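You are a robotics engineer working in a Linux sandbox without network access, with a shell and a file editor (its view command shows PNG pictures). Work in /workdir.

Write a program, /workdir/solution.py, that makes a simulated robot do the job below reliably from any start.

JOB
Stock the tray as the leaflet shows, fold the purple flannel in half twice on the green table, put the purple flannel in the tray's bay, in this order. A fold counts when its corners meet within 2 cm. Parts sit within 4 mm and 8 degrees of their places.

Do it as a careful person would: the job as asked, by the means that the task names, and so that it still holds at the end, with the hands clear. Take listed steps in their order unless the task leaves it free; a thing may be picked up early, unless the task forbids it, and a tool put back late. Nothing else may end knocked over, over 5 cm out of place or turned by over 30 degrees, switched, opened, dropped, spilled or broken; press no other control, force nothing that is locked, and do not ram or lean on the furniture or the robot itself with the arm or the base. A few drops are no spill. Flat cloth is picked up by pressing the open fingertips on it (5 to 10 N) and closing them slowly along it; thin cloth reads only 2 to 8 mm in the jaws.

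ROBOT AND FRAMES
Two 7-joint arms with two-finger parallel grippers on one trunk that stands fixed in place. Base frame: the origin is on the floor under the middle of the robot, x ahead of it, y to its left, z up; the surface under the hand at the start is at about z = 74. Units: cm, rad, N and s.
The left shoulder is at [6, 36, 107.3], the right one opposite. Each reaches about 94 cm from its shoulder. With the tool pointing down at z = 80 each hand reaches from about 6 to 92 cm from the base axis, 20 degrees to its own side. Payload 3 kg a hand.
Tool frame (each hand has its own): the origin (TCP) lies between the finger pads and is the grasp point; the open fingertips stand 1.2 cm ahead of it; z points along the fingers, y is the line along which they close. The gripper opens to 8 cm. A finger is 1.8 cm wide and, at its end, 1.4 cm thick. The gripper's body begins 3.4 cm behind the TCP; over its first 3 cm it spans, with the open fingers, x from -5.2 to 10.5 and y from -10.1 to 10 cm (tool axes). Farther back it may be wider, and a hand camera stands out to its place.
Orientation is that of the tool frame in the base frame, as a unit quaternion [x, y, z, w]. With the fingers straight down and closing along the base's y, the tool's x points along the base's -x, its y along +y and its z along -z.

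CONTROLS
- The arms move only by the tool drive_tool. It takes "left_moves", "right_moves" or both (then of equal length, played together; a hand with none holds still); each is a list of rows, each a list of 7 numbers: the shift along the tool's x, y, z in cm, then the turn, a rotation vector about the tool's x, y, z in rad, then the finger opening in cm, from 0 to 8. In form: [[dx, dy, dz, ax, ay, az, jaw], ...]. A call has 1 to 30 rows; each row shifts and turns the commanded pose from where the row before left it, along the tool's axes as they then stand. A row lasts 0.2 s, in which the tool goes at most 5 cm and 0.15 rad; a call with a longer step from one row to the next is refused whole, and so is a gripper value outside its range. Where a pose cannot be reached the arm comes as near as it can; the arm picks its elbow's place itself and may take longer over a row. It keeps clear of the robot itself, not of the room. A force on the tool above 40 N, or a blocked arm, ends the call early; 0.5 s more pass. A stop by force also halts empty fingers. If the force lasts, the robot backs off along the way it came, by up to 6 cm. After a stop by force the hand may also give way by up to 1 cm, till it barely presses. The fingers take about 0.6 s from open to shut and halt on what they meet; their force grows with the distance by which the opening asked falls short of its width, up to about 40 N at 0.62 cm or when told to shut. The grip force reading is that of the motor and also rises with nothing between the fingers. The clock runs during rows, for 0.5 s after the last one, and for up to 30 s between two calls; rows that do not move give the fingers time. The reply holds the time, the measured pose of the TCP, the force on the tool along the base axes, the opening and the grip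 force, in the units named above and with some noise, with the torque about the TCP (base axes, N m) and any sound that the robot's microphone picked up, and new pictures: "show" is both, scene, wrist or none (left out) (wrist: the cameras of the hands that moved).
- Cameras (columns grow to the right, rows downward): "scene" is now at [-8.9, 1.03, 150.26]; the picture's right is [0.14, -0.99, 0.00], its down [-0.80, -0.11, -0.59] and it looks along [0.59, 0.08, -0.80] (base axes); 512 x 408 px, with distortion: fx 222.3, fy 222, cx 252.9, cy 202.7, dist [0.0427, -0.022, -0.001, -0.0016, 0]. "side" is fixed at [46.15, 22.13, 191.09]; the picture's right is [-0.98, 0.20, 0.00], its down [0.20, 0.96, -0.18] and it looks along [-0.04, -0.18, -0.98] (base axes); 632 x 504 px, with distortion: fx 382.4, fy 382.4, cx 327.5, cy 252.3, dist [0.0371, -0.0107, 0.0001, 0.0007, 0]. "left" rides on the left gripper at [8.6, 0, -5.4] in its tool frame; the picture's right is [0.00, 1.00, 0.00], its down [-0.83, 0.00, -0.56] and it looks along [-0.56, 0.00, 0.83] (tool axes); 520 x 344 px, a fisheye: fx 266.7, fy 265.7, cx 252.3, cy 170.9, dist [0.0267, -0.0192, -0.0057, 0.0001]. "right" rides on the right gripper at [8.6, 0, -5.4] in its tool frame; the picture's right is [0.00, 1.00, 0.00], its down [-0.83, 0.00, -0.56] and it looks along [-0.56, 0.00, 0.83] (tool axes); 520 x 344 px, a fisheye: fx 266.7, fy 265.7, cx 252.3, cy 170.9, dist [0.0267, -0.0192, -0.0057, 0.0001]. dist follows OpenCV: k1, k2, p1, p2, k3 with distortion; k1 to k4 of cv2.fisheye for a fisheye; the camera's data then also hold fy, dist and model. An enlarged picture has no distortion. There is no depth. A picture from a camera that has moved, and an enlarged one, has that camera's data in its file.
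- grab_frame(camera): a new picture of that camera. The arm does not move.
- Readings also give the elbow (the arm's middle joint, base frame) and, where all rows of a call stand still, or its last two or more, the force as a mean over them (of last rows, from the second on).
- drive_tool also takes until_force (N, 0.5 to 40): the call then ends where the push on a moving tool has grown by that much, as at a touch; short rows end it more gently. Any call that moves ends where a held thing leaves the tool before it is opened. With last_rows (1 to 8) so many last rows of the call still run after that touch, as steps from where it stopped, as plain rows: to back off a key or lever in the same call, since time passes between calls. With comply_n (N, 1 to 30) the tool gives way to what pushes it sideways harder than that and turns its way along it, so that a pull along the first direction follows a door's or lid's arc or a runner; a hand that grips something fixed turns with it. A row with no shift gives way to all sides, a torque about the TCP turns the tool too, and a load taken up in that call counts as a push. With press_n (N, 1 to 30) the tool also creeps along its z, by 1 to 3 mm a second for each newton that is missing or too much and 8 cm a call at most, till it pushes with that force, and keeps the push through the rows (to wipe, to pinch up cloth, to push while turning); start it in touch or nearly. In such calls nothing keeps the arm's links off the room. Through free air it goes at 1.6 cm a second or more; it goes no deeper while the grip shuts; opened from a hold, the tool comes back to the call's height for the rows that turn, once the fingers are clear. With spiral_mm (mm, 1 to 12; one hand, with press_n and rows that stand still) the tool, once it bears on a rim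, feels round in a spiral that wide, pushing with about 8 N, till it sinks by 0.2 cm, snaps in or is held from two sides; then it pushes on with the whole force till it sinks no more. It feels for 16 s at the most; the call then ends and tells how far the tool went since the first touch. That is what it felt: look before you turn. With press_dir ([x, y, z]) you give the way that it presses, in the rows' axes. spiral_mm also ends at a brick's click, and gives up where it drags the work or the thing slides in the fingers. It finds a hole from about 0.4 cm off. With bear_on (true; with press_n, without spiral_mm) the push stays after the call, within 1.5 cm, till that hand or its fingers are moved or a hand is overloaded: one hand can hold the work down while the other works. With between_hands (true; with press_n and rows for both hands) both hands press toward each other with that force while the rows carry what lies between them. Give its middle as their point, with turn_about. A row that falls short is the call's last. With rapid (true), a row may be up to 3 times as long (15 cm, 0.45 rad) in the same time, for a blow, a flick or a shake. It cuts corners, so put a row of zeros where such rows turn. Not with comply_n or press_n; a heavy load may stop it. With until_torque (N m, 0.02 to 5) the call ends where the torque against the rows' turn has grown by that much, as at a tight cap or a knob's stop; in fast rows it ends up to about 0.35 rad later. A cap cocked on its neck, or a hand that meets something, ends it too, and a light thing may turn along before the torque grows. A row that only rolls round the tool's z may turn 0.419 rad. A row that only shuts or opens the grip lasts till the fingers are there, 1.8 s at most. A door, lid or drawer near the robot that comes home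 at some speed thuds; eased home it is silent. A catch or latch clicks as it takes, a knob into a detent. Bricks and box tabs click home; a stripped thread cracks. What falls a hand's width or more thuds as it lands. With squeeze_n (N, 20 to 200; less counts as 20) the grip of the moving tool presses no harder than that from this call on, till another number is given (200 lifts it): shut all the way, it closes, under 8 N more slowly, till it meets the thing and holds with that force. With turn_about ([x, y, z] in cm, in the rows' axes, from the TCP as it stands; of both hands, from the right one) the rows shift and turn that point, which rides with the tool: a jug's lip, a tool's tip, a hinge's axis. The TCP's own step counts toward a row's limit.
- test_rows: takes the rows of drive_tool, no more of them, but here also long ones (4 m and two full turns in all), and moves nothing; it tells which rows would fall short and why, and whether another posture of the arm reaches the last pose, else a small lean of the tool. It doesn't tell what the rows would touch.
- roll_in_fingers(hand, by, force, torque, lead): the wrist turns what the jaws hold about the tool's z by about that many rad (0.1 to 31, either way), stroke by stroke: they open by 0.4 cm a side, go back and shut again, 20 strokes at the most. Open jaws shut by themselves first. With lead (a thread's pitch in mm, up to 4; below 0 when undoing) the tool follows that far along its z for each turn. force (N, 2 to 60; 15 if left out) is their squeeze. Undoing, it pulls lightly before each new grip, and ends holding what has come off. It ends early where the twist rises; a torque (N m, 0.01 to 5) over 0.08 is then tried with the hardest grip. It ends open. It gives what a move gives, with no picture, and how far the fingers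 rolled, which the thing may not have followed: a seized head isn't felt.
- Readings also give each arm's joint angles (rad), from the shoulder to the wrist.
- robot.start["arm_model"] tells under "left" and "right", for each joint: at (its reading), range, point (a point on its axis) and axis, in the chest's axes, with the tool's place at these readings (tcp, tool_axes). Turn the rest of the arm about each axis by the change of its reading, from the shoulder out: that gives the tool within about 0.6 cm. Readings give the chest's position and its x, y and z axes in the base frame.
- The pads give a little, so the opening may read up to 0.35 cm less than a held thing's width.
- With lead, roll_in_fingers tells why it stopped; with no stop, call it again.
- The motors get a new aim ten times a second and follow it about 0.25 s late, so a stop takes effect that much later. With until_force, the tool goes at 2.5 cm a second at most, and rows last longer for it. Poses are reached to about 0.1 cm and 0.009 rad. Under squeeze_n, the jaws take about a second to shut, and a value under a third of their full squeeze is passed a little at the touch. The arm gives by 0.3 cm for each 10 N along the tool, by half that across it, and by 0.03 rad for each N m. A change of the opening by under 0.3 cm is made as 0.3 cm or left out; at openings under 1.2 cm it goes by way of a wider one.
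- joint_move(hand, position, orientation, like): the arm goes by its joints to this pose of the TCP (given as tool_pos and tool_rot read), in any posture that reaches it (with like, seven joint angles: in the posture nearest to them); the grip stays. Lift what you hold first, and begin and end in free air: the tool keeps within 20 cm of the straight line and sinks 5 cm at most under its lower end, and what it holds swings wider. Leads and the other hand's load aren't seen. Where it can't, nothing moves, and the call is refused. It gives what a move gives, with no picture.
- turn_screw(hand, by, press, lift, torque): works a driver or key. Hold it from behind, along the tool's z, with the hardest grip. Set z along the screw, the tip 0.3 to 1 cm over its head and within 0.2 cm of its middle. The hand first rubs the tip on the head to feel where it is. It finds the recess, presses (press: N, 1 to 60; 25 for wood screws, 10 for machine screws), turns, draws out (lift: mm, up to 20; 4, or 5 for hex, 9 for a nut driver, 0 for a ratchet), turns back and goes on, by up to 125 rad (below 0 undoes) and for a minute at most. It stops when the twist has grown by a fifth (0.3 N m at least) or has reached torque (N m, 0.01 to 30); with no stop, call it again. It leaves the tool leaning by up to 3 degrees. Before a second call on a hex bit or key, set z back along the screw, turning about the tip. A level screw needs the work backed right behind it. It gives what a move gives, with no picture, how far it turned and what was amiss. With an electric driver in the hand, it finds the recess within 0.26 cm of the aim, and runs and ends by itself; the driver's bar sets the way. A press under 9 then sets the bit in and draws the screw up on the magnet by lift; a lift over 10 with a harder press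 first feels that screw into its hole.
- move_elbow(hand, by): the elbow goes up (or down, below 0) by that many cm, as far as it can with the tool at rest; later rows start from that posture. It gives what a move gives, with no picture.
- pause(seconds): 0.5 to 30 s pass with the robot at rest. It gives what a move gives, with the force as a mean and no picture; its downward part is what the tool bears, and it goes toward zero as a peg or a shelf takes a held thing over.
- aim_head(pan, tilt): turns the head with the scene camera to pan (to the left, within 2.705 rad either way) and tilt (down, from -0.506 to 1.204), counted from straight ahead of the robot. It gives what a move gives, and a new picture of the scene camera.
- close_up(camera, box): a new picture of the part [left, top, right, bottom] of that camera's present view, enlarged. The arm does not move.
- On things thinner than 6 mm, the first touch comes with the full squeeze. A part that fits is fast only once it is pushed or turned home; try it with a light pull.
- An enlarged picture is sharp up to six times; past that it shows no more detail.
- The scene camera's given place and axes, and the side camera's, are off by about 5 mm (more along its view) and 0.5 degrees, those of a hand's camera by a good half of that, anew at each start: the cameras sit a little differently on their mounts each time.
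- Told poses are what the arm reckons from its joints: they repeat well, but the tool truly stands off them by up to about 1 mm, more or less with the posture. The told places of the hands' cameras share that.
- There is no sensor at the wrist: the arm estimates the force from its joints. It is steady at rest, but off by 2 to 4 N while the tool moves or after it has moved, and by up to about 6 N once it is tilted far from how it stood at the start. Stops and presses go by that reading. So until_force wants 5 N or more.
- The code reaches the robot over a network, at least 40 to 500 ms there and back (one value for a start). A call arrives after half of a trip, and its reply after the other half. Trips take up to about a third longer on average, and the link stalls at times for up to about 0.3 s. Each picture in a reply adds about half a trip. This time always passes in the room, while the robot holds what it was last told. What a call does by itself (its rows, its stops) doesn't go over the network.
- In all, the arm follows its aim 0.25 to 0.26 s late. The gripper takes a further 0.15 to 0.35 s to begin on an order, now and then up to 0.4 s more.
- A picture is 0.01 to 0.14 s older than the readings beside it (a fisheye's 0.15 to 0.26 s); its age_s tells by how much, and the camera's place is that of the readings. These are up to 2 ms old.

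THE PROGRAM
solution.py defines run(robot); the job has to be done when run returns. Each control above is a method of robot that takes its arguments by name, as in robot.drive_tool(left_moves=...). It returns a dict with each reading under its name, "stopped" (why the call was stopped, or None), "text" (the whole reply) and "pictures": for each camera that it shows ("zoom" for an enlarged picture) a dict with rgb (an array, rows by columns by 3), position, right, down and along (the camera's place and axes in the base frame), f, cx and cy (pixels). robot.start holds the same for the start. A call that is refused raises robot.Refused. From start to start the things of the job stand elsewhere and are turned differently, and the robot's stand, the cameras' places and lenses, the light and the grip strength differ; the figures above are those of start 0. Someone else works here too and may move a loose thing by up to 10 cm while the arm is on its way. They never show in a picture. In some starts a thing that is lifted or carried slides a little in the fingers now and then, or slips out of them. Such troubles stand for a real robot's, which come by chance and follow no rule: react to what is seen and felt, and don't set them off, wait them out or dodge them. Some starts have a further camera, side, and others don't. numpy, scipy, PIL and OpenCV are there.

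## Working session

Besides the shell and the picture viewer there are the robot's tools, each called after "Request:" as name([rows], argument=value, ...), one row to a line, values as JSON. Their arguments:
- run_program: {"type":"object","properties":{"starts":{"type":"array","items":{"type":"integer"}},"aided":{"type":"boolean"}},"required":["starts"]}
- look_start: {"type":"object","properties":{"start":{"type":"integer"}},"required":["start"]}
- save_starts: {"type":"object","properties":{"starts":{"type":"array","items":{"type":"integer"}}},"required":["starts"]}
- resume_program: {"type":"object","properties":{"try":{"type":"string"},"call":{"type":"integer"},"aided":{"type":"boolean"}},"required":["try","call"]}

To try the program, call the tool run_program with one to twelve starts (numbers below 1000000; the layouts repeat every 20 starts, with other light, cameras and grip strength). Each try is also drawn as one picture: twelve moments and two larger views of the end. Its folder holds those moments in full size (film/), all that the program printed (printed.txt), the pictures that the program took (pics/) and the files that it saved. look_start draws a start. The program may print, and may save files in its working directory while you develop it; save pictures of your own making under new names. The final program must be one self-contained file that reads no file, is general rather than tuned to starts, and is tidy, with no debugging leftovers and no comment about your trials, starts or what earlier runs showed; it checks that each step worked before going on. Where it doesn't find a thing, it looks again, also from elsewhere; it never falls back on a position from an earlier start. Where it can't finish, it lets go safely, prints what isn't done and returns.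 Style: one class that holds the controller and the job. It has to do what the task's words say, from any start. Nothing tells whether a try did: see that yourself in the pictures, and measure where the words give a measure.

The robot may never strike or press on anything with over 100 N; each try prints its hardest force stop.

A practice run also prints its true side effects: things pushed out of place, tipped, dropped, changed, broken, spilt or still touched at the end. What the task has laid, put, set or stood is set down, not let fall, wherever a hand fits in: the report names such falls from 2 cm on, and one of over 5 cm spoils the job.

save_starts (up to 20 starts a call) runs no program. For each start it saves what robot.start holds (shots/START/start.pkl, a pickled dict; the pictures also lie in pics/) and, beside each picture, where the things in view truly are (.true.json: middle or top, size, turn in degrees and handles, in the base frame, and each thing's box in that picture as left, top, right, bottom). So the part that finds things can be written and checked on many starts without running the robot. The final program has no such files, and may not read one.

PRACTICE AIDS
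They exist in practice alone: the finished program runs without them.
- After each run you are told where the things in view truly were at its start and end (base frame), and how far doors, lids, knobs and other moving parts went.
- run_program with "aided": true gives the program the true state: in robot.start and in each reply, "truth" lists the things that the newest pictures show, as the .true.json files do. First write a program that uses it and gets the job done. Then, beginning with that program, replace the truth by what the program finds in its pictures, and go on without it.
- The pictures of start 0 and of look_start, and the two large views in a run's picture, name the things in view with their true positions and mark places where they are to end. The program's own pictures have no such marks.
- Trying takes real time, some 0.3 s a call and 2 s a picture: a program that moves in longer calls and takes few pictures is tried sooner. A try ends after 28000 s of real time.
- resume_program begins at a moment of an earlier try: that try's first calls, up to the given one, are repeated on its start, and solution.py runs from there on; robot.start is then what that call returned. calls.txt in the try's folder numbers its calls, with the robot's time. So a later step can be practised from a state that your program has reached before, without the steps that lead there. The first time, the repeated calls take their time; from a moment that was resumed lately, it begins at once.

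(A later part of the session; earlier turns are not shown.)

```bash
cd /workdir; cat src/d_cloth.py
```

```text
    # ------------------------------------------------------------ handling the flannel

    def see_flannel(self, hand):
        """The flannel's whole outline, seen from above by the hand; the head looks for it when it is lost."""
        for _ in range(5):
            if self.flannel is None:
                self.survey()
                outline = flannel_outline(self.scene)
                self.flannel = self.tray[:2, 3] + (0, -55) if outline is None else outline.middle
            view = self.look_down(hand, at(self.flannel, TABLE), 44 if self.folds else 53, above=5)
            outline = flannel_outline(view)
            cloth(self, view, 'see')  #DBG
            self.flannel = None if outline is None else outline.middle
            if outline is not None and outline.seen.mean() > 0.97:
                self.raise_elbow(hand)
                return outline
        raise LookupError('the flannel was not found')

    def holds_flannel(self, *hands):
        return all(self.gap(hand) > 0.12 for hand in hands)

    def stand_by(self):
        """Brings the left hand beside the tray, out of the right one's way, its arm stretched and its elbow up."""
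        if apart(self.tool('left'), WAITING)[0] > 2:
            self.travel('left', WAITING, 8)
        self.raise_elbow('left')

    def hover_over(self, hand, tip, inward, yaw, layers):
        """Brings the open hand over the place of a pinch; returns its view and the outline in it."""
        there = self.travel(hand, raised(pinch_pose(tip, inward, yaw, layers), 9), PINCHES[layers][1])
        view = self.look(hand)
        cloth(self, view, 'hover', centre=tip); log('    joints', hand, self.reading[hand + '_joint angles'])  #DBG
        return view, flannel_outline(view, TABLE + 0.3 * layers ** 0.5) if there else None

    def aim_at_corner(self, hand, corner, yaw):
        """A pinch of the corner as the hand sees it from close by, or None if it isn't there."""
        view, outline = self.hover_over(hand, corner.tip, corner.inward, yaw, 1)
        if outline is None:
            return None
        for near in sorted(outline_corners(outline), key=lambda near: near.flaw):
            if norm(near.tip - corner.tip) < 3 and near.inward @ corner.inward > 0.8:
                return SimpleNamespace(tip=near.tip, inward=near.inward, yaw=yaw, view=view)
        offsets = outline.points - corner.tip
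        offset = offsets[(offsets @ corner.inward + 99 * (~outline.seen | (norm(offsets, axis=1) > 6))).argmin()]
        if norm(offset) < 3.5 and abs(offset @ corner.inward) < 1.5:
            return SimpleNamespace(tip=corner.tip + offset, inward=corner.inward, yaw=yaw, view=view)
        return None

    def room_to_pinch(self, X, opening):
        """Whether nothing but the flannel lies under the hand or between its fingers."""
        obstacles = self.obstacles()
        obstacles = np.vstack([at(obstacles, TABLE + 1)[obstacles[:, 2] < TABLE + 3], obstacles])
        return all(box_distance(box, obstacles).min() > 0.3 for gap in (opening, 1) for box in hand_boxes(X, gap))

    def pinch(self, aims, layers, skim=0.0):
        """Presses the fingers on the flannel's rim and shuts them slowly, the inner one staying where it is.

        With skim they stay that much higher, so as to take only the uppermost layer.
        """
        opening = PINCHES[layers][1]
        poses = {hand: raised(pinch_pose(aim.tip, aim.inward, aim.yaw, layers), skim + FLOOR * self.over_tray(aim.tip))
                 for hand, aim in aims.items()}
        if not (all(self.room_to_pinch(X, opening) for X in poses.values())
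                and self.drive({hand: [(raised(X, 2), opening)] for hand, X in poses.items()}, step=3, rest=2)):
            return False
        if any(flannel_moved(aim.view, self.look(hand), aim.tip) for hand, aim in aims.items()):
            return False
        self.drive({hand: [(X, opening)] for hand, X in poses.items()}, step=0.7)
        log('    press', *[self.reading[hand + '_ft_force'][2] for hand in aims], *['z%.2f' % (self.tool(hand)[2, 3] - TABLE) for hand in aims])  #DBG
        poses = {hand: self.tool(hand) if self.reading[hand + '_ft_force'][2] > 12 else X for hand, X in poses.items()}
        self.drive({hand: [(pose(at(aims[hand].inward * (opening / 2 - 0.2) * part, 0)) @ X, opening * (1 - part))
                           for part in np.linspace(0, 1, 9)[1:]] for hand, X in poses.items()}, rest=3)
        log('    pinch', layers, *[self.gap(hand) for hand in aims], *[self.reading[hand + '_ft_force'][2] for hand in aims], *['z%.2f' % (self.tool(hand)[2, 3] - TABLE) for hand in aims])  #DBG
        if self.holds_flannel(*aims):
            return True
        self.release({hand: aim.inward for hand, aim in aims.items()}, opening)
        return False

    def release(self, inwards, opening, still=1.0, rise=0.0):
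        """Cracks the jaws, opens them slowly with the inner finger about still so that the rim unrolls, and lifts."""
        crack = max(self.gap(hand) for hand in inwards) + 0.9
        self.drive({hand: [(self.tool(hand), crack)] * 3 for hand in inwards})
        paths = {}
        for hand, inward in inwards.items():
            steps = [(pose(at(-inward * still * (opening - crack) / 2, rise) * part) @ self.tool(hand),
                      crack + (opening - crack) * part) for part in np.minimum(np.arange(1, 9) / 6, 1)]
            paths[hand] = steps + [(raised(steps[-1][0], 9), opening)]
        self.drive(paths, step=3)

    def drag_target(self, tip, inward):
        """A free place far out from a point of the rim, to which the right hand can draw it, and its worth."""
        lane = max(self.front + 21, 55)
        places = grid(lane + span(6, 3), np.arange(self.right + 8, self.tray_side() - 9)).reshape(-1, 2)
        worth = np.minimum(norm(places - tip, axis=1), 48) * (1.2 - unit(places - tip) @ inward)
        worth -= 100 * (norm(places - SHOULDERS['right'][:2], axis=1) > 76) + 0.8 * abs(places[:, 0] - lane)
        return places[worth.argmax()], worth.max()

    def tray_side(self):
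        """The y of the tray's right side."""
        return apply(self.tray, TRAY_SKIN)[:, 1].min()

    def over_tray(self, xy):
        return bool((abs(apply(inv(self.tray), at(xy, 0))[:2]) < (11, 18)).all())

    def drag_path(self, corner, target):
        """The way of a dragged corner, which starts outward, and the turn of the flannel that trails behind it."""
        bend = np.clip(corner.tip - 9 * corner.inward, (self.front + 9, self.right + 6), (np.inf, self.tray_side() - 9))
        start, tail = corner.tip + 3 * corner.inward, corner.tip + 22 * corner.inward
        path = [(1 - t) ** 2 * start + 2 * t * (1 - t) * bend + t ** 2 * target for t in np.linspace(0, 1, 13)]
        for point in path:
            tail = point + 19 * unit(tail - point)
        return path, wrap(heading(tail - target) - heading(corner.inward))

    def drag(self, corner, target, lift=False, skim=0.0):
        """Draws a corner along the table, which rolls out what is folded under. A lift lets layers fall apart."""
        path, shoulder = self.drag_path(corner, target)[0], SHOULDERS['right'][:2]
        turn = wrap(heading(path[-2] - target) - heading(corner.inward))
        swing = turn - heading(target - shoulder) + heading(corner.tip - shoulder)
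        yaw = heading(corner.tip - shoulder) + MID_ROLL['right'] - np.clip(swing, -90, 90) / 2
        aim = self.aim_at_corner('right', corner, yaw)
        self.dragged = corner
        if aim is None or not self.pinch({'right': aim}, 1, skim):
            return
        start, turn = self.tool('right'), turn - swing + np.clip(swing, -90, 90)
        poses = [within_reach('right', at(point, TABLE + (3 if i < 12 else 2.4)),
                              yaw_and_lean(start)[0] + turn * min(i / 8, 1))
                 for i, point in enumerate([start[:2, 3]] + path[1:])]
        if lift or corner.tip[1] > self.tray_side():
            poses[:9] = map(raised, poses[:1] * 2 + poses[2:9], (8, 36, 33, 28, 23, 18, 13, 8, 4))
        log('  drag', corner.tip, 'flaw %.1f' % corner.flaw, 'to', target, 'turn %.0f' % turn, 'LIFT' * bool(lift), 'SKIM %.1f' % skim if skim else '')  #DBG
        self.move('right', poses, step=2.5)
        inward = self.tool('right')[:2, 1] * np.sign(start[:2, 1] @ aim.inward)
        self.dragged = SimpleNamespace(tip=self.tool('right')[:2, 3] - 3.5 * inward, inward=inward)
        self.flannel = self.tool('right')[:2, 3] + 15 * unit(path[-2] - target)
        self.release({'right': inward}, 4.5)

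    def can_drag(self, corner):
        X = pinch_pose(corner.tip, corner.inward, 45, 1)
        return self.strain('right', X, 4.5, self.obstacles(), 0.5) < np.inf and self.room_to_pinch(X, 4.5)

    def edge_pinches(self, edge, obstacles):
        """For each hand its end of the edge and its yaw there, or None if the two hands don't get at the ends."""
        ends = dict(zip(('right', 'left'), sorted(edge, key=lambda corner: corner.tip[1])))
        across = heading(ends['right'].tip - ends['left'].tip)
        yaws = {'left': across, 'right': across + 180}
        poses = {hand: pinch_pose(end.tip, end.inward, yaws[hand], 1) for hand, end in ends.items()}
        if side_by_side(poses) and all(end.tip[0] > self.front + 1.5 and self.strain(
                hand, poses[hand], 4.5, obstacles, 0.6) < np.inf for hand, end in ends.items()):
            return {hand: (ends[hand], yaws[hand]) for hand in ends}
        return None

    def take_edge(self, pinches, skim):
        """Pinches both ends of an edge; tells whether both hands hold."""
        aims = {}
        for hand, (corner, yaw) in pinches.items():
            aims[hand] = self.aim_at_corner(hand, corner, yaw)
            if aims[hand] is None:
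                return False
        return self.pinch(aims, 1, skim)

    def bringing_drag(self, outline, edges):
        """The corner and the target of the drag after which both hands most surely get at one of the edges."""
        obstacles, best = self.obstacles(), (0.0, None)
        targets = grid(np.arange(max(self.front + 9, 37), max(self.front + 26, 63), 2.5),
                       self.tray_side() - np.arange(8, 18, 3)).reshape(-1, 2)
        for rank, edge in enumerate(edges):
            for corner, target in itertools.product(filter(self.can_drag, edge), targets):
                turn, merit = self.drag_path(corner, target)[1], -0.5 * (corner is edge[1]) - 0.2 * rank
                for error in (-12, 0, 12):
                    X = standing(target, turn + error, 0) @ standing(-corner.tip - 2.6 * corner.inward, 0, 0)
                    moved = [SimpleNamespace(tip=X[:2, :2] @ end.tip + X[:2, 3], inward=X[:2, :2] @ end.inward)
                             for end in edge]
                    x, y, _ = apply(X, at(outline.points, 0)).T
                    merit += (x.min() > self.front - 6 and y.max() < self.tray_side() - 2
                              and self.edge_pinches(moved, obstacles) is not None)
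                merit -= (abs(turn) / 200 + 3 * (unit(target - corner.tip) @ corner.inward > 0.45)
                          + max(20 - norm(target - corner.tip), 0) / 10)
                best = max(best, (merit, (corner, target)), key=lambda option: option[0])
        log('  bring merit %.1f' % best[0])  #DBG
        return best[1]

    def spread_step(self, outline):
        """Folds the flannel if it lies flat, lays it out by an edge if it lies mostly open, and else drags it."""
        corners = outline_corners(outline)
        edges = flannel_edges(outline, corners) if outline.area > 0.45 * SIDE ** 2 else []
        flat = len(edges) == 4 and outline.area > 0.935 * SIDE ** 2
        self.idle = self.idle + 1 if outline.area < self.area + 45 else 0
        smooth, self.laid, self.area = flat or self.laid and outline.area > 0.7 * SIDE ** 2, False, outline.area
        for edge in sorted(edges, key=lambda edge: smooth and edge[0].inward[0] + edge[1].inward[0] < 0):
            pinches = self.edge_pinches(edge, self.obstacles())
            if pinches and (self.idle % 4 < 3 or self.brought):
                self.brought = False
                doubled = outline.area < 0.58 * SIDE ** 2 and len(edges) > 1
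                return self.take_edge(pinches, 0.85 * doubled) and self.lay_out(smooth)

        def promise(corner):
            again = norm(corner.tip - self.dragged.tip) < 4
            same_way = abs(corner.inward @ self.dragged.inward) * (self.idle > 0 and not flat)
            sides = sum(end is corner for edge in edges for end in edge)
            return (self.drag_target(corner.tip, corner.inward)[1] / 25 - corner.flaw - 3 * again - 4 * same_way
                    + 2.2 * sides + self.random.random() * (1 + self.idle / 2))

        self.stand_by()
        bringing = None if self.brought or self.idle % 4 == 3 else self.bringing_drag(outline, edges)
        self.brought = bringing is not None
        if self.brought:
            return self.drag(*bringing)
        lift = self.idle % 4 > (1 if outline.area < 0.55 * SIDE ** 2 else 2) and outline.area < 0.7 * SIDE ** 2
        skim = self.random.choice((0.85, 0.85 if outline.area > 0.33 * SIDE ** 2 else 1.8))
        skim *= lift and (self.idle % 4 == 2 or outline.area < 0.58 * SIDE ** 2)
        ranked = sorted(corners + outline_flanks(outline), key=promise, reverse=True)
        for corner in filter(self.can_drag, list(self.random.permutation(corners)) * bool(skim) + ranked):
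            return self.drag(corner, self.drag_target(corner.tip, corner.inward)[0], lift, skim)

    def carry_edge(self, stages, **options):
        """Moves both hands through stages (middle, yaw of the fold, span, turn of the jaws toward the diagonals)."""
        paths = {hand: [(within_reach(hand, middle + at(side * width / 2 * bearing(yaw + 90), 0),
                                      yaw - side * (90 + turn)), 0.0) for middle, yaw, width, turn in stages]
                 for hand, side in (('left', 1), ('right', -1))}
        return self.drive(paths, **options) and self.holds_flannel('left', 'right')

    def lay_out(self, fold):
        """Lifts the flannel by the two held corners, lays it flat away from the robot and, if asked, folds it back."""
        near, y = max(self.front + 5, 37), self.tray_side() - 5 - SIDE / 2
        left, right = self.tool('left')[:3, 3], self.tool('right')[:3, 3]
        middle, yaw, width = (left + right) / 2, heading(left - right) - 90, norm(left - right)
        turn = wrap(yaw - 90 - yaw_and_lean(self.tool('left'))[0])
        fold = bool(fold and turn > 0)
        top = at(np.maximum((middle[:2] + self.flannel) / 2, (near + 3, -np.inf)), TABLE + 32)
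        hang = np.array([near - 6.5, y, TABLE + 32])
        rising = [(middle + 6 * UP, yaw, width, turn)]
        rising += [(middle + 6 * UP + (top - middle - 6 * UP) * t, yaw * (1 - t / 2), SPAN, turn * (1 - t))
                   for t in (0.25, 0.5, 0.75, 1)]
        rising += [(top + (hang - top) * t, yaw * (1 - t) / 2, SPAN, 0) for t in (0.5, 1)]
        obstacles = self.obstacles()
        laying = [(np.array([near + x, y, TABLE + z]), 0, SPAN, 0)
                  for x, z in ((-6.5, 29.7), (-0.5, 27), (3.5, 24.5), (13.5, 15),
                               (19, 10), (22, 7.3), (24.5, 5), (27.5, 3.5))
                  if x < 15 or self.strain('left', within_reach('left', (near + x, y + SPAN / 2, TABLE + z), -90),
                                           0, obstacles, 1) < np.inf]
        arc = [(np.array([near + x, y, TABLE + z]), 0, SPAN, turn) for x, z, turn in
               ((24.5, 7, 0), (20, 9, 10), (15, 8.5, 30), (10, 7, 45)) if near + x < laying[-1][0][0]]
        self.flannel = np.array([near + 12, y])
        if not (self.carry_edge(rising, step=2.5, rest=8) and self.carry_edge(laying + arc * fold, step=1.8, rest=2)):
            return self.abandon('left', 'right')
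        tips = fold and self.lying_corners({'left': (near, y + SIDE / 2), 'right': (near, y - SIDE / 2)})
        if not tips:
            log('  LAY FLAT', fold)  #DBG
            self.laid = self.carry_edge(arc[::-1] * fold + [laying[-1][:3] + (-45,)], step=1.8, rest=2) and not fold
            return self.release({'left': bearing(-135), 'right': bearing(135)}, 4.5)
        self.finish_fold(tips)

    def finish_fold(self, tips):
        """Lays the two held corners on the two that lie at tips."""
        for back, height in ((2, 2.2), (0, 0)):
            across = unit(tips['left'] - tips['right'])
            along = across[::-1] * (1, -1)
            end = at((tips['left'] + tips['right']) / 2 + (2.2 + back) * along + 0.55 * across, TABLE + 2.8 + height)
            if not self.carry_edge([(end, heading(along), SPAN + 0.7, 45)], step=1.5, rest=2):
                return self.abandon('left', 'right')
            for hand, side in (('left', 1), ('right', -1)) if back else ():
                view = self.look(hand)
                tip = fit_corner(flannel_outline(view), tips[hand], (along, -side * across), (5, 5))
                log('    servo', hand, None if tip is None else tip - tips[hand]); cloth(self, view, 'servo', centre=tips[hand], marks=[] if tip is None else [tip])  #DBG
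                tips[hand] = tips[hand] if tip is None else tip
        log('    end', end, tips)  #DBG
        self.release({'left': unit(along - across), 'right': unit(along + across)}, 5)
        self.folds, self.fold_yaw, self.flannel = 1, heading(along), end[:2] + 4.5 * along

    def lying_corners(self, expected):
        """The two corners that lie on the table, if each hand sees its own flat and they are a side apart."""
        tips = {}
        for hand, place in expected.items():
            view = self.look(hand)
            cloth(self, view, 'lying', centre=np.array(place))  #DBG
            outline = flannel_outline(view)
            corners = [corner for corner in (outline_corners(outline) if outline else [])
                       if corner.flaw < 2.8 and norm(corner.tip - place) < 7 and corner.inward[0] > 0.3]
            if not corners:
                return None
            tips[hand] = min(corners, key=lambda corner: corner.flaw).tip
        return tips if abs(norm(tips['left'] - tips['right']) - SIDE) < 1.6 else None

    def abandon(self, *hands):
        """Lays what the hands still hold on the table, drawing it out as it sinks, and lets go."""
        log('  ABANDON', [self.gap(hand) for hand in hands])  #DBG
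        holding = [hand for hand in hands if self.holds_flannel(hand)]
        for hand in set(hands) - set(holding):
            self.park(hand)
        if holding:
            middle = np.mean([self.tool(hand)[:3, 3] for hand in holding], axis=0)
            end = np.array([self.front + 22, self.tray_side() - (22 if len(holding) > 1 else 8), TABLE + 3])
            if holding == ['right']:
                end[1] = self.right + 20
            self.drive({hand: [(within_reach(hand, self.tool(hand)[:3, 3] + end - middle,
                                             yaw_and_lean(self.tool(hand))[0]), 0.0)] for hand in holding}, step=2)
            self.release({hand: np.zeros(2) for hand in holding}, 4.5)
        self.folds, self.flannel = 0, None

    def second_fold(self, box):
        """Takes the right end of the folded flannel by its middle and lays it on the left end."""
        along, across = box.axes
        first, last = (box.middle - box.size[0] / 2 * along + side * box.size[1] / 2 * across for side in (-1, 1))
        yaw = heading(along)
        view, outline = self.hover_over('right', first + SIDE / 4 * along, across, yaw, 2)
        first = fit_corner(outline, first, (along, across), (12, 6))
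        if first is None:
            return
        aim = SimpleNamespace(tip=first + SIDE / 4 * along, inward=across, yaw=yaw, view=view)
        if not self.pinch({'right': aim}, 2):
            return
        start = self.tool('right')[:2, 3]
        end = last + (SIDE / 4 - 0.15) * along - 3.35 * across
        poses = [hand_pose(at(start + (end - start) * (1 - np.cos(np.pi * t)) / 2,
                              TABLE + 2.3 + 1.5 * t + 7 * np.sin(np.pi * t)), yaw, (7 - 26 * t) * across)
                 for t in np.linspace(0, 1, 13)[1:]]
        if self.move('right', poses[:-1], step=2, rest=2):
            view = self.look('right')
            found = fit_corner(flannel_outline(view, TABLE + 0.4), last, (along, -across), (8, 5))
            log('    servo', None if found is None else found - last); cloth(self, view, 'servo2', centre=last, marks=[] if found is None else [found])  #DBG
            shift = np.zeros(2) if found is None else found - last
            if self.move('right', [pose(at(shift, 0)) @ poses[-1]], step=1.5, rest=2):
                self.folds, self.flannel = 2, box.middle + SIDE / 4 * across
                log('    end', self.tool('right')[:3, 3], 'first', first, 'last', last + shift)  #DBG
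        self.release({'right': -across}, 6, rise=1.0)

    def wipe_to(self, box, place):
        """Presses the right hand's open fingertips on the packet and slides and turns it along the table."""
        self.stand_by()
        turn = wrap(heading(place[:, 0]) - heading(box.axes[0]))
        yaw = heading(box.middle - SHOULDERS['right'][:2]) + MID_ROLL['right'] - turn / 2
        X = hand_pose(at(box.middle, TABLE + 3.2), yaw)
        if self.travel('right', raised(X, 5), 6):
            base = self.reading['right_ft_force'][2]  #DBG
            self.move('right', [X], step=1.5, until_force=8)
            self.move('right', [self.tool('right')], rest=6, press_n=6)
            z = min(self.tool('right')[2, 3], TABLE + 3)
            log('  WIPE z%.2f' % (self.tool('right')[2, 3] - TABLE), base, self.reading['right_ft_force'], 'turn %.0f' % turn, place[:2, 3])  #DBG
            self.move('right', [hand_pose(at(box.middle + (place[:2, 3] - box.middle) * t, z), yaw + turn * t)
                                for t in np.linspace(0, 1, 7)], step=1, rest=2)
            log('    wiped', self.reading['right_ft_force'])  #DBG
            self.fold_yaw, self.flannel = heading(place[:, 0]), place[:2, 3]
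        self.move('right', [raised(self.tool('right'), 9)])

    def put_in_bay(self, box):
        """Takes the packet by the middle of its last crease, draws it over the wall and lays it in the bay."""
        along, across = box.axes
        tip = box.middle - box.size[1] / 2 * across
        self.park('right')
        self.sight_tray(self.look_down('left', self.tray[:3, 3], 32))
        view, outline = self.hover_over('left', tip, across, 0, 4)
        offset = outline and side_offset(outline, tip - 6 * along, along, across, 12, 2.2)
        log('    crease', offset)  #DBG
        if offset is None or not self.pinch(
                {'left': SimpleNamespace(tip=tip + offset * across, inward=across, view=view, yaw=0)}, 4):
            return
        start = self.tool('left')
        x, y, _ = apply(inv(self.tray), start[:3, 3])
        rise = np.clip(-10.3 - y, -5, 2)
        poses = [within_reach('left', apply(self.tray, place), heading(self.tray[:, 0]), -lean * self.tray[:2, 1])
                 for *place, lean in ((x, y + rise / 2, 7, 6), (0, y + rise, 12, 0), (0, -10.3, 12, 0),
                                      (0, -7.7, 8, 0), (0, -5.6, 5, 0))]
        if self.move('left', [raised(start, 1)] + poses, step=1.3, rest=2):
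            self.fold_yaw, self.flannel = heading(-self.tray[:, 0]), apply(self.tray, at(BAY, 0))[:2]
            return self.release({'left': -self.tray[:2, 1]}, 6.5, still=0.3, rise=1.2)
        self.abandon('left')
        self.folds = 2

    def beyond_bay(self, outline):
        """How far the outline stands out over the bay's walls."""
        return abs(apply(inv(self.tray), at(outline.points, 0))[:, :2] - BAY).max() - 10.2

    def store_step(self, box):
        """Brings the packet beside the bay, with its last crease toward it, and from there into it."""
        beside = self.tray @ standing((0, -32), 180, 0)
        far, angle = apart(standing(box.middle, heading(box.axes[0])), beside)
        if far < 2.5 and angle < 8 or self.over_tray(box.middle + 6 * self.tray[:2, 1]):
            self.carries += 1
            self.put_in_bay(box)
        else:
            self.wipe_to(box, beside)

    def fold_and_store(self):
        """Looks at the flannel and takes the next step that its state calls for, until it lies folded in the bay."""
        self.survey()
        self.front, self.right = np.maximum(find_table(self.scene), (0, self.tray_side() - LANE))
        log('table', self.front, self.right, self.tray[:2, 3] - (26, 101))  #DBG
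        self.spoil = SPOIL[int(self.scene.rgb.sum()) % len(SPOIL)]  #DBG
        self.calibrate_hand('right', (-3, -9, DECK), ((55, 22, 0), (20, 24, 0), (90, 32, 0), (60, 36, -12)))
        for _ in range(ROUNDS):
            hand = 'left' if self.folds == 2 and apart(self.tool('right'), PARKED['right'])[0] < 2 else 'right'
            if hand == 'right':
                self.stand_by()
            outline = self.see_flannel(hand)
            box, beyond = flannel_box(outline, self.fold_yaw), self.beyond_bay(outline)
            log('state', self.folds, 't', self.reading['t'], 'area %.0f' % outline.area, box.size, 'fill %.2f' % box.fill, 'beyond %.1f' % beyond, apply(inv(self.tray), at(box.middle, 0))[:2], '%.0f' % heading(box.axes[0]))  #DBG
            slack = 1.35 if self.over_tray(box.middle) else 1
            if self.folds and (abs(box.size - (SIDE / 2 + 0.7, SIDE / self.folds + 0.7)).max() > 2 * slack
                               or 1 - box.fill > 0.12 * slack):
                self.folds, self.idle, self.carries = 0, 1, 0
            if self.folds and self.folds == self.spoil: log('SPOIL', self.folds); self.folds, self.idle, self.spoil = 0, 1, 0  #DBG
            if self.folds == 0:
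                self.spread_step(outline)
            elif self.folds == 1:
                self.second_fold(box)
            elif beyond > min(0.4 + 0.5 * self.carries, 2.5):
                self.store_step(box)
            else:
                return True
        return False
```

```bash
cd /workdir; cat src/b_plan.py; cat src/c_job.py
```

```text
# ---------------------------------------------------------------- the robot's reach and grasps

SHOULDERS = {'left': np.array([6, 36, 107.3]), 'right': np.array([6, -36, 107.3])}
MID_ROLL = {'left': -45, 'right': 45}
PARKED = {'left': hand_pose((35, 65, 112), 0), 'right': hand_pose((35, -65, 112), 0)}
WAITING = hand_pose((61, 50, 96), -30)
OVER_PARTS = TABLE + 10
UPRIGHT = 8
TRIES = 9
ROUNDS = 100
ROUNDS = 22  #DBG
SOAP_LEAN = 9.5
HOVER = pose((0, 0, -7.5))
EYE = np.array([8.6, 0, -5.4])
NUDGES = ((0, 0), (-0.13, 0), (0.13, 0), (0, 0), (0, 0.13), (0, -0.13), (-0.26, 0), (0.26, 0), (0, 0),
          (-0.15, 0.2), (-0.15, -0.2), (0.15, 0.2), (0.15, -0.2))


def wrist_roll(hand, X):
    """The hand's yaw, counted from the direction of the arm, within the last joint's range."""
    return wrap(yaw_and_lean(X)[0] - heading(X[:3, 3] - SHOULDERS[hand]), MID_ROLL[hand])


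def reach_margin(hand, X):
    """How far the pose, and the way up from it, lie within the arm's reach; below zero if they don't."""
    arm = X[:3, 3] - 20.7 * X[:3, 2] - SHOULDERS[hand]
    wrist = arm - 8.8 * unit(np.cross(X[:3, 2], np.cross(UP, arm)))
    return min(norm((*wrist[:2], max(wrist[2], 0))) - 22, 70.3 - norm(wrist),
               (150 - abs(wrist_roll(hand, X) - MID_ROLL[hand])) / 5)


def corners_of(boxes):
    return np.vstack([apply(X, list(itertools.product(*zip(low, high)))) for X, low, high in boxes])


def route(hand, start, end, height):
    """Poses from start to end: up to the height, round the shoulder with the wrist in its range, and down."""
    shoulder = SHOULDERS[hand][:2]
    ends = [np.array([norm(X[:2, 3] - shoulder), heading(X[:2, 3] - shoulder), max(X[2, 3], height),
                      wrist_roll(hand, X), *yaw_and_lean(X)[1]]) for X in (start, end)]
    count = int(max(apart(start, end)[0] / 4.2, abs(ends[1][1] + ends[1][3] - ends[0][1] - ends[0][3]) / 8)) + 2
    return [hand_pose(at(shoulder + radius * bearing(azimuth), z), azimuth + roll, lean)
            for radius, azimuth, z, roll, *lean in np.linspace(*ends, count)] + [end]


def grasp_family(point, yaws, width, opening, pitches, final=None):
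    """Grasps as poses of the tool in the part's frame. Only those with the final pitch take the part to its place."""
    return [SimpleNamespace(width=width, opening=opening, pitch=pitch, final=pitch == final,
                            pose=hand_pose(point, yaw, pitch * bearing(yaw)) @ pose((0, 0, -0.4 * (abs(pitch) > 60))))
            for yaw in yaws for pitch in pitches]


def hand_at(X, grasp):
    """The hand's pose for a grasp of the part at X. The jaws stay level and right a leaning part as they shut."""
    Y = X @ grasp.pose
    return Y @ pose(turn=(-np.degrees(np.arctan(Y[2, 1] / (Y[2, 2] - 1e-9))), 0, 0))


PITCHES = (0, -22, 22, 35, -68, -78, -90, 90)
GRASPS = {
    **dict.fromkeys(BOTTLES, grasp_family((0, 0, 5.3), range(0, 360, 10), 2.62, 4.2, PITCHES, 0)
                    + [grasp for z in (1.3, 3.3, 5.3)
                       for grasp in grasp_family((0, 0, z), range(0, 360, 10), 2.62, 3.2, (-68, -90, 90, 115, -115, 65))]),
    'tumbler': grasp_family((0, 0, 6.5), range(0, 360, 15), 5.2, 7.0, PITCHES, 0),
    'dish': ([grasp for x in (-3.57, 3.57) for z, pitch, final in ((2.15, 0, 0), (2.42, -24, -24), (2.3, 22, None))
              for grasp in grasp_family((x, 0, z), (90, -90), 0.25, 2.2, (pitch,), final)]
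             + grasp_family((0, 0, 1.8), (0, 180), 4.95, 6.6, PITCHES[:4])),
    'soap': (grasp_family((0, 0, 2.9), (0, 180), 3.52, 5.2, (0,), 0)
             + grasp_family((0, 0, 1.8), (0, 180), 3.52, 5.2, PITCHES[:4])
             + grasp_family((0, 0, 1.8), (90, -90), 5.52, 7.2, PITCHES[:4])
             + grasp_family((0, 0, 1.2), (90, -90), 5.52, 7.2, (-68, -78, 55))),
}

# By the number of layers: how far in from the rim the inner finger lands, the opening, the roll and the TCP's height.
PINCHES = {1: (4.0, 4.5, 0, TABLE + 1.35), 2: (4.0, 4.7, 7, TABLE + 1.55), 4: (5.5, 6.3, 12, TABLE + 2.02)}
SPAN = 25.0
LANE = 83.0


def pinch_pose(tip, inward, yaw, layers):
    """The pose in which the open fingers straddle the flannel's rim; they close along inward, looking about yaw."""
    bite, opening, roll, z = PINCHES[layers]
    return hand_pose(at(tip + (bite - opening / 2) * inward, z), wrap(heading(inward) + 90, yaw, 180), roll * inward)


def within_reach(hand, place, yaw, lean=(0, 0)):
    """The hand's pose there, leaning from or toward the shoulder as far as its reach needs."""
    outward = unit(np.array(place[:2]) - SHOULDERS[hand][:2])
    poses = [hand_pose(place, yaw, lean + extra * outward) for extra in sorted(range(-24, 29, 4), key=abs)]
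    return max(poses, key=lambda X: min(reach_margin(hand, X), 1.5))


def side_by_side(poses):
    """Whether both arms get to their poses with ease, without one passing over the other hand or the chest."""
    ways = {hand: X[:2, 3] - SHOULDERS[hand][:2] for hand, X in poses.items()}
    between = poses['left'][:2, 3] - poses['right'][:2, 3]
    return heading(ways['left']) > -61 and all(
        reach_margin(hand, poses[hand]) > 1.8 and (between @ bearing(heading(way) + 90) > 18 or side * between @ way < 0)
        for (hand, way), side in zip(sorted(ways.items()), (1, -1)))


# ---------------------------------------------------------------- the controller and the job

class WelcomeTrayJob:
    """Moves both arms, keeps track of what the cameras have shown, and does the job step by step."""

    def __init__(self, robot):
        self.robot = robot
        self.reading = robot.start
        self.jaw = dict.fromkeys(SHOULDERS, 8.0)
        self.mounts = {camera: np.zeros(6) for camera in ('scene', 'left', 'right')}
        self.scene = self.tray = self.leaflet = self.order = None
        self.parts = {}
        self.votes = {}
        self.not_at = {name: [] for name in SHAPES}
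        self.tries = dict.fromkeys(SHAPES, 0)
        self.stocked = set()
        self.spare_spots = []
        self.front = self.right = self.flannel = None
        self.dragged = SimpleNamespace(tip=np.zeros(2), inward=np.zeros(2))
        self.area = self.idle = self.carries = 0
        self.laid = self.brought = False
        self.random = np.random.default_rng(0)
        self.folds = 0
        self.fold_yaw = 0

    # ------------------------------------------------------------ moving

    def tool(self, hand):
        X = pose(self.reading[hand + '_tool_pos'])
        X[:3, :3] = Rotation.from_quat(self.reading[hand + '_tool_rot']).as_matrix()
        return X

    def gap(self, hand):
        return self.reading[hand + '_finger_gap']

    def rows(self, paths, step, turn=8.2):
        """Rows for paths given as {hand: [(pose, opening), ...]}, all of one length; notes the last openings."""
        now = {hand: self.tool(hand) for hand in paths}
        rows = {hand: [] for hand in paths}
        for stage in zip(*paths.values()):
            ways = [apart(now[hand], X) for hand, (X, _) in zip(paths, stage)]
            count = int(max(max(far / step, angle / turn) for far, angle in ways)) + 1
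            for hand, (X, opening) in zip(paths, stage):
                self.jaw[hand] = opening = float(np.clip(opening, 0, 8))
                shift = now[hand][:3, :3].T @ (X[:3, 3] - now[hand][:3, 3]) / count
                spin = Rotation.from_matrix(now[hand][:3, :3].T @ X[:3, :3]).as_rotvec() / count
                rows[hand] += [[*Rotation.from_rotvec(-i * spin).apply(shift), *spin, opening] for i in range(count)]
                now[hand] = X
        return {hand: np.array(rows[hand]).tolist() for hand in rows}

    def drive(self, paths, step=4.5, rest=1, **options):
        """Plays the paths; tells whether all hands got to their ends without a stop."""
        rows = self.rows(paths, step)
        way = max(apart(self.tool(hand), path[-1][0])[0] for hand, path in paths.items())
        for hand in paths:
            rows[hand] += [[0.0] * 6 + [self.jaw[hand]]] * rest
        for first in range(0, len(rows[hand]), 30):
            self.reading = self.robot.drive_tool(
                **{hand + '_moves': rows[hand][first:first + 30] for hand in rows}, **options)
            if self.reading['stopped']:
                if 'as was asked' not in self.reading['stopped']: log('  STOP', self.reading['stopped'][:110])  #DBG
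                return False
        misses = np.array([apart(self.tool(hand), path[-1][0]) for hand, path in paths.items()])
        if not (misses < (0.6 + 0.02 * way, 4)).all(): log('  SHORT', misses.ravel(), [p[-1][0][:3, 3] for p in paths.values()])  #DBG
        return bool((misses < (0.6 + 0.02 * way, 4)).all())

    def move(self, hand, poses, opening=None, **options):
        opening = self.jaw[hand] if opening is None else opening
        return self.drive({hand: [(X, opening) for X in poses]}, **options)

    def grip(self, hand, opening):
        self.jaw[hand] = opening
        self.reading = self.robot.drive_tool(**{hand + '_moves': [[0.0] * 6 + [opening]] * 2})

    def way_to(self, hand, end):
        """A route on which the hand passes over all the things."""
        start = self.tool(hand)
        body = corners_of(hand_boxes(np.eye(4), 8))
        height = OVER_PARTS - min((body @ X[2, :3]).min() for X in route(hand, start, end, 0))
        for extra in (0, 5, 10, 15, 20):
            poses = route(hand, start, end, height + extra)
            if self.leaflet is None or min(box_distance(box, apply(self.leaflet, LEAFLET_SKIN)).min()
                                           for X in poses[:-1] for box in hand_boxes(X, 8)[-3:]) > 1:
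                break
        return poses

    def travel(self, hand, end, opening=None):
        poses = self.way_to(hand, end)
        opening = self.jaw[hand] if opening is None else opening
        if self.drive({hand: [(poses[0], self.jaw[hand])] + [(X, opening) for X in poses[1:]]}, rest=2):
            return True
        if self.reading['stopped']:
            return False
        self.untangle(hand, poses[-2])
        return self.move(hand, [end], opening, rest=2)

    def carry(self, shape, held, end):
        """Brings the part in the left hand to the end pose, a little above whatever lies under its way."""
        obstacles, poses = self.obstacles(), route('left', self.tool('left'), end @ inv(held), 0)
        floor = TABLE + 2 if len(self.parts) == len(SHAPES) - 1 else OVER_PARTS
        heights = []
        for X in poses[:-1]:
            boxes = hand_boxes(X, self.gap('left')) + [(X @ held, shape.low, shape.high)]
            near = np.vstack([obstacles[norm(obstacles[:, :2] - X[:2, 3], axis=1) < 26], (0, 0, 0)])
            lifts = floor - corners_of(boxes)[:, 2].min() + np.arange(14)
            heights.append(X[2, 3] + next((lift for lift in lifts if min(
                box_distance(box, near - lift * UP).min() for box in boxes) > 1.6), lifts[-1]))
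        heights = np.maximum(maximum_filter1d(heights, 3), [self.tool('left')[2, 3]] + [0] * (len(heights) - 1))
        over = [raised(X, z - X[2, 3]) for X, z in zip(poses, heights)]
        if not self.move('left', over + poses[-1:], step=3.5, rest=2) and not self.reading['stopped']:
            self.move('left', [raised(self.tool('left'), 15)])
            self.untangle('left', raised(poses[-1], 15))
            self.move('left', poses[-1:], rest=2)

    def untangle(self, hand, X):
        """Goes by the joints to a pose in free air that the rows didn't reach, with the elbow up."""
        side = np.sign(SHOULDERS[hand][1])
        azimuth, roll = np.radians([heading(X[:3, 3] - SHOULDERS[hand]), wrist_roll(hand, X)])
        like = [-side * azimuth, 0.3, 0, 2, 0, 1.2, side * roll]
        log('  untangle', hand, self.reading[hand + '_joint angles'], np.round(like, 2))  #DBG
        try:
            self.reading = self.robot.joint_move(hand=hand, position=X[:3, 3].tolist(), like=list(map(float, like)),
                                                 orientation=Rotation.from_matrix(X[:3, :3]).as_quat().tolist())
        except self.robot.Refused:
            pass

    def raise_elbow(self, hand):
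        """Brings the elbow, which drifts aside over many moves, back over the arm."""
        if abs(self.reading[hand + '_joint angles'][2]) > 0.5:
            before = self.reading[hand + '_joint angles'], self.reading[hand + '_elbow']  #DBG
            self.reading = self.robot.move_elbow(hand=hand, by=30)
            log('  elbow', hand, *before, self.reading[hand + '_joint angles'], self.reading[hand + '_elbow'])  #DBG
        if abs(self.reading[hand + '_joint angles'][2]) > 0.8:
            self.untangle(hand, self.tool(hand))

    def park(self, *hands):
        for hand in hands or SHOULDERS:
            if apart(self.tool(hand), PARKED[hand])[0] > 2:
                self.travel(hand, PARKED[hand], 8)

    # ------------------------------------------------------------ looking

    def view_of(self, camera, picture):
        boxes = [box for hand in SHOULDERS
                 for box in hand_boxes(self.tool(hand), self.gap(hand))[:7 if hand == camera else None]]
        if self.leaflet is not None:
            boxes.append((self.leaflet @ FACE, (-1.5, -FACE_HALF - 2, -2), (6, FACE_HALF + 2, FACE_HEIGHT + 1.5)))
        return make_view(picture, self.mounts[camera], boxes)

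    def look(self, camera):
        reply = self.robot.grab_frame(camera=camera)
        note(self, reply)  #DBG
        return self.view_of(camera, reply['pictures'][camera])

    def look_closer(self, camera, view, points):
        """An enlarged picture of the part of the camera's present view that holds the points."""
        pixels = project(view, points)
        size = np.array(view.rgb.shape[1::-1])
        half = np.clip((np.ptp(pixels, axis=0) / size).max() / 2, 0.09, 0.5) * size
        centre = np.clip((pixels.min(0) + pixels.max(0)) / 2, half, size - half)
        reply = self.robot.close_up(camera=camera, box=[int(edge) for edge in (*(centre - half), *(centre + half))])
        return self.view_of(camera, reply['pictures']['zoom'])

    def viewpoint(self, target, yaw, distance, pitch=0, above=0):
        """The pose from which a hand's camera has the target at that distance and angle above its axis."""
        X = hand_pose((0, 0, 0), yaw, pitch * bearing(yaw))
        across, ahead = distance * bearing(124 - above)
        return pose(target - apply(X, EYE + (across, 0, ahead))) @ X

    def look_down(self, hand, target, distance, turn=0, above=0):
        """Views the target as steeply as the hand's reach allows."""
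        yaw = heading(target - SHOULDERS[hand]) + turn
        poses = [self.viewpoint(target, yaw, distance, pitch, above) for pitch in (-22, -12, 0, 12)]
        self.travel(hand, max(poses, key=lambda X: min(reach_margin(hand, X), 1.5)), 8)
        return self.look(hand)

    def obstacles(self, *but):
        """Points all over the things on the table."""
        return np.vstack([apply(self.leaflet, LEAFLET_SKIN), apply(self.tray, TRAY_SKIN)]
< truncated lines 283-551 >
....tray, at(BAY, FLOOR)))] + [(1, spot) for spot in self.spare_spots]
        spots = [(off_bay, spot) for off_bay, spot in spots if norm(obstacles[:, :2] - spot[:2], axis=1).min() > 7
                 and (aside is None or norm(spot - aside) > 17)]
        for (off_bay, spot), (price, attitude), yaw in itertools.product(spots[:6], attitudes, range(0, 360, 30)):
            X, way = standing(spot, yaw, spot[2]) @ attitude, heading(spot - SHOULDERS['left'])
            if tilt_of(X) > 80:
                cost = 5 * (not off_bay) + abs(wrap(heading(-X[:2, 2]) - way)) / 45
            else:
                cost = off_bay + abs(wrap(yaw_and_lean(X @ grasp.pose)[0] - way)) / 90
            if price + cost < options[-1][0] and tilt_of(X @ grasp.pose) > 95:
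                cost += price + self.strain('left', X @ grasp.pose, grasp.width + 1.5, obstacles, 0.5)
                options += [(cost, X)] * int(cost < options[-1][0])
        return options[-1]

    def search_for(self, name):
        """Looks for a missing part with the head, then with the left hand from above the table."""
        self.survey_parts()
        for x, y in itertools.product((-16, 4), (28, 6, -16, -38)):
            if name not in self.parts:
                self.sight(name, self.look_down('left', self.tray[:3, 3] + (x, y, 0), 34))
        return name in self.parts

    def approach(self, name, aside):
        """Hovers over the part and looks until its pose holds still; returns the plan for it."""
        turns = [-50, 0]
        for attempt in range(8):
            if name not in self.parts and not self.search_for(name):
                return None
            if name in BOTTLES and name not in self.votes and tilt_of(self.parts[name]) < UPRIGHT:
                place = self.parts[name][:3, 3]
                self.parts[name] = standing(place, heading(SHOULDERS['left'] - place), place[2])
            before, plan = self.parts[name], self.plan(name, aside)
            if plan is not None:
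                log('  plan', 'cost %.1f pitch %d' % (plan.cost, plan.grasp.pitch), 'yaw %.0f' % yaw_and_lean(before @ plan.grasp.pose)[0], 'spot %s tilt %.0f' % (plan.spot[:3, 3], tilt_of(plan.spot)) if plan.spot is not None else 'place yaw %.0f' % yaw_and_lean(self.release_pose(name, plan.turn) @ plan.grasp.pose)[0])  #DBG
                self.travel('left', hand_at(before, plan.grasp) @ HOVER, plan.grasp.opening)
                view = self.look('left')
            elif turns:
                log('  no plan')  #DBG
                view = self.look_down('left', apply(before, SHAPES[name].middle), 26, turns.pop())
            else:
                return None
            if not self.sight(name, view):
                self.not_at[name] = self.not_at[name][-1:] + [apply(self.parts.pop(name), SHAPES[name].middle)[:2]]
                continue
            self.sight_neighbours(name, view)
            if (plan is not None and plan.spot is None and attempt in (1, 2) and name in self.votes
                    and 7 < label_turn(self.votes[name])[1] < 25):
                self.look_at_label(name, plan.grasp)
            elif plan is not None and (plan.spot is None or attempt > 0):
                X = hand_at(self.parts[name], plan.grasp)
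                far, angle = apart(self.tool('left'), X @ HOVER)
                if (far < 1.5 and angle < 15 and (plan.spot is not None or tilt_of(self.parts[name]) < UPRIGHT)
                        and self.strain('left', X, plan.grasp.opening, self.obstacles(name)) < np.inf):
                    return plan
        return None

    def look_at_label(self, name, grasp):
        """Looks from further round the bottle, where an edge of the label shows."""
        poses = [self.parts[name] @ pose(turn=(0, 0, turn)) @ grasp.pose @ HOVER for turn in (-35, 35)]
        self.travel('left', max(poses, key=lambda X: reach_margin('left', X)))
        self.sight(name, self.look('left'))

    def holds(self, grasp):
        return abs(self.gap('left') - grasp.width) < min(0.4, 0.65 * grasp.width)

    def pick(self, name, plan):
        """Lowers the open hand round the part, sees that it rests as planned, and shuts the jaws."""
        grasp, before = plan.grasp, self.parts[name]
        X = hand_at(before, grasp)
        self.move('left', [X @ pose((0, 0, -5.5))], rest=0)
        if self.move('left', [X], step=1, until_force=9):
            view = self.look('left')
            merit, found = self.in_hand(name, view, inv(X) @ before)
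            turn = doubt = 0
            if merit > 0.45 and name in self.votes and plan.spot is None:
                self.votes[name] /= 2
                place = at((self.tool('left') @ found)[:2, 3], before[2, 3])
                self.parts[name] = self.turn_by_label(name, view, pose(place))
                turn, doubt = heading((inv(before) @ self.parts[name])[:2, 0]), label_turn(self.votes[name])[1]
                log('  label turn %.0f doubt %.0f' % (turn, doubt), err(name, self.parts[name]))  #DBG
            if merit > 0.45 and (abs(turn) < 18 and doubt < 12 or self.tries[name] > 2) or self.tries[name] > 3:
                self.grip('left', 0)
                log('  grip', self.gap('left'), self.reading['left_grip_force'])  #DBG
                if self.holds(grasp):
                    plan.held = inv(grasp.pose) @ pose(turn=(0, 0, turn))
                    return True
                self.grip('left', grasp.opening)
        self.move('left', [X @ HOVER])
        return False

    def in_hand(self, name, view, held):
        """How the part sits between the fingers, as a pose in the tool's frame, and the merit of that find."""
        shape, tool = SHAPES[name], self.tool('left')
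        lines, boxes = part_lines(shape, name in self.votes), self.part_boxes(name)
        poses = [tool @ pose(turn=(0, pitch, 0)) @ held for pitch in span(20, 4)]
        shifts = grid(span(0.75, 0.15), [0], np.arange(-0.6, 2, 0.15)).reshape(-1, 3) @ tool[:3, :3].T
        merit, X = search(view, lines, poses, shifts, name, shape.middle, boxes)
        fits = []
        for start in (held, inv(tool) @ X):
            def place(x):
                return tool @ pose(x[:3], x[3:]) @ start

            spread = 0.2, 0.1, 0.3, 0.3, 2, 4 if shape.round else 0.5
            x, support = fit_edges([view], lines, place, spread, (6, 4, 3, 2), boxes)
            fits.append((support, inv(tool) @ place(x)))
        support, found = fits[1] if fits[1][0] > fits[0][0] + 0.08 else fits[0]
        log('  held %.2f %.2f %.2f' % (merit, fits[0][0], fits[1][0]), 'dev', dev(found, held), err(name, tool @ found)); dump(self, view, name, tool @ found)  #DBG
        return (merit + support) / 2, found

    def seat(self, name, plan):
        """The pose at which the part is let go, and how deep that lies under the rim that it has to pass."""
        if plan.spot is not None:
            return plan.spot, 0
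        return self.release_pose(name, plan.turn), {'soap': 0, 'dish': 0.8}.get(name, DECK - FLOOR)

    def line_up(self, name, plan):
        """Carries the part over its seat and looks at both; tells whether it is still held."""
        shape = SHAPES[name]
        for _ in range(3):
            seat, depth = self.seat(name, plan)
            end = raised(seat, depth + 3)
            if apart(self.tool('left') @ plan.held, end)[0] > 3:
                self.carry(shape, plan.held, end)
            else:
                self.move('left', [end @ inv(plan.held)], rest=2)
            if not self.holds(plan.grasp):
                log('  LOST', self.gap('left'))  #DBG
                return False
            view = self.look('left')
            merit, found = self.in_hand(name, view, plan.held)
            plan.held = found if merit > 0.5 else plan.held
            load = [(self.tool('left') @ plan.held, shape.low, shape.high)]
            if plan.spot is None and not self.sight_tray(view, load):
                self.move('left', [raised(self.tool('left'), 12)], rest=2)
                self.sight_tray(self.look('left'))
            if apart(self.tool('left') @ plan.held, raised(self.seat(name, plan)[0], depth + 3))[0] < 2:
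                break
        return True

    def set_down(self, name, plan):
        """Lowers the part until it bears, a little aside where it meets a rim; tells whether it got to its seat."""
        self.parts.pop(name, None)
        for nudge in NUDGES:
            if not (self.line_up(name, plan) if nudge == (0, 0) else self.holds(plan.grasp)):
                return False
            seat, depth = self.seat(name, plan)
            X = seat @ inv(plan.held)
            X = pose(X[:3, :3] @ at(nudge, 0) * (1, 1, 0)) @ X
            dished = name == 'soap' and plan.spot is None
            self.move('left', [raised(X, depth + 0.7)], step=2)
            self.move('left', [raised(X, 0 if dished else -0.35 if depth else -0.8)], step=0.25, until_force=6)
            above = self.tool('left')[2, 3] - X[2, 3]
            log('  down', nudge, 'above %.2f' % above, self.reading['left_ft_force'])  #DBG
            if above < 0.4 or depth == 0:
                self.parts[name] = self.goal(name) if dished else seat
                return self.holds(plan.grasp)
            self.move('left', [raised(self.tool('left'), 0.8)], step=1, rest=2)
        return False

    def let_go(self, width):
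        self.grip('left', min(width + 1.1, 8))
        self.move('left', [self.tool('left') @ HOVER], step=2.5, rest=2)

    def slide(self, X, shift):
        """Presses the left hand's shut fingertips on what lies just under X and slides it by the level shift."""
        if self.travel('left', X @ HOVER, 0) and self.move('left', [X], step=1.5, until_force=8):
            self.move('left', [self.tool('left')], rest=10, press_n=6)
            log('  slide', shift, 'down %.2f' % (X[2, 3] - self.tool('left')[2, 3]), self.reading['left_ft_force'])  #DBG
            self.move('left', [pose(at(shift, 0)) @ self.tool('left')], step=0.1 + norm(shift) / 10, rest=2, press_n=6)
        self.move('left', [self.tool('left') @ HOVER], step=2.5, rest=2)

    def centre_soap(self):
        """Slides the soap, which has some play in the dish, to the dish's middle."""
        for _ in range(3):
            shift = self.goal('soap')[:3, 3] - self.parts['soap'][:3, 3]
            if not 0.2 < norm(shift) < 1:
                return
            self.slide(pose(-shift) @ self.goal('soap') @ pose((0, 0.9, 4.2), (SOAP_LEAN, 0, 0))
                       @ hand_pose((0, 0, 0), 0), shift[:2])
            view = self.look_down('left', self.parts['soap'][:3, 3], 22)
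            self.sight_tray(view)
            self.sight('soap', view)

    def in_place(self, name, label=True):
        """Whether the part, as last seen, sits in its place. From above, a label's turn shows only roughly."""
        offset = inv(self.goal(name)) @ self.parts[name]
        turn, doubt = wrap(heading(offset[:, 0]), 0, 180) * (not SHAPES[name].round), 0
        if label and name in self.votes:
            turn, doubt = heading(offset[:, 0]), label_turn(self.votes[name])[1]
        log('  check', offset[:3, 3], 'turn %.1f doubt %.0f' % (turn, doubt))  #DBG
        return (norm(offset[:3, 3]) < (0.7 if name == 'soap' else 0.4) and (abs(turn) < 8 + doubt or doubt > 14)
                and tilt_of(offset) < UPRIGHT)

    def stock_part(self, name, aside=None):
        """One try at bringing the part to its place, or at least nearer to it."""
        self.tries[name] += 1
        plan = self.approach(name, aside)
        if plan is None and aside is None and name in self.parts and self.tries[name] > 1 and self.make_room(name):
            plan = self.approach(name, aside)
        if plan is None or not self.pick(name, plan):
            return False
        if not self.set_down(name, plan) and self.holds(plan.grasp):
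            plan.spot = self.spare_pose(name, plan.grasp)[1]
            if plan.spot is not None:
                self.set_down(name, plan)
        self.let_go(plan.grasp.width)
        self.votes.pop(name, None)
        if name in self.parts and (name == 'soap' or abs(plan.grasp.pitch) > 60):
            view = self.look_down('left', self.parts[name][:3, 3], 22)
        else:
            view = self.look('left')
        if name in self.parts and plan.spot is None:
            self.sight_tray(view)
        if not self.sight(name, view):
            self.parts.pop(name, None)
            return False
        if name == 'soap':
            self.centre_soap()
        return self.in_place(name)

    def make_room(self, name):
        """Sets aside the fewest parts that keep the hand from this one; tells whether there were any."""
        place = self.parts[name][:3, 3]
        near = [other for other, X in self.parts.items() if other != name and norm(X[:3, 3] - place) < 19]
        near.sort(key=lambda other: other in self.stocked)
        for blockers in (group for count in range(4) for group in itertools.combinations(near, count)):
            if self.picks(name, *blockers):
                for other in blockers:
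                    log('  aside', other)  #DBG
                    self.stocked.discard(other)
                    self.stock_part(other, place)
                return bool(blockers)
        return False

    def set_up(self):
        """Finds the things and learns how the head's and the left hand's camera sit."""
        stations = ((-55, 22, 0), (0, 30, -15), (0, 18, 0), (55, 22, 0))
        for target in ((0, 11, DECK), (-3, 6, DECK)):
            self.survey()
            if self.calibrate_hand('left', target, stations):
                break
        self.park()
        self.calibrate_head()
        self.survey_parts()

    def stock_tray(self):
        """Takes the leaflet's steps in their order, with several tries for each part."""
        while True:
            steps = [[name for name in step if name not in self.stocked and self.tries[name] < TRIES]
                     for step in (self.order, ['tumbler'], ['dish'], ['soap'] * ('dish' in self.stocked))]
            if not any(steps):
                return
            name = min(next(step for step in steps if step), key=self.tries.get)
            log(name, 't', self.reading['t'])  #DBG
            if self.stock_part(name):
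                self.stocked.add(name)
                self.parts[name] = self.goal(name)

    def check_tray(self):
        """Looks at the stocked parts once more; one that two views show out of its place no longer counts."""
        doubted = set(self.stocked)
        for turn in (0, -45):
            if doubted:
                view = self.look_down('left', apply(self.tray, (0, 11, DECK)), 27, turn)
                self.sight_tray(view)
                doubted = {name for name in doubted if not (self.sight(name, view) and self.in_place(name, False))}
        self.votes = {}
        self.stocked -= doubted
        self.parts.update({name: self.goal(name) for name in self.stocked})
```

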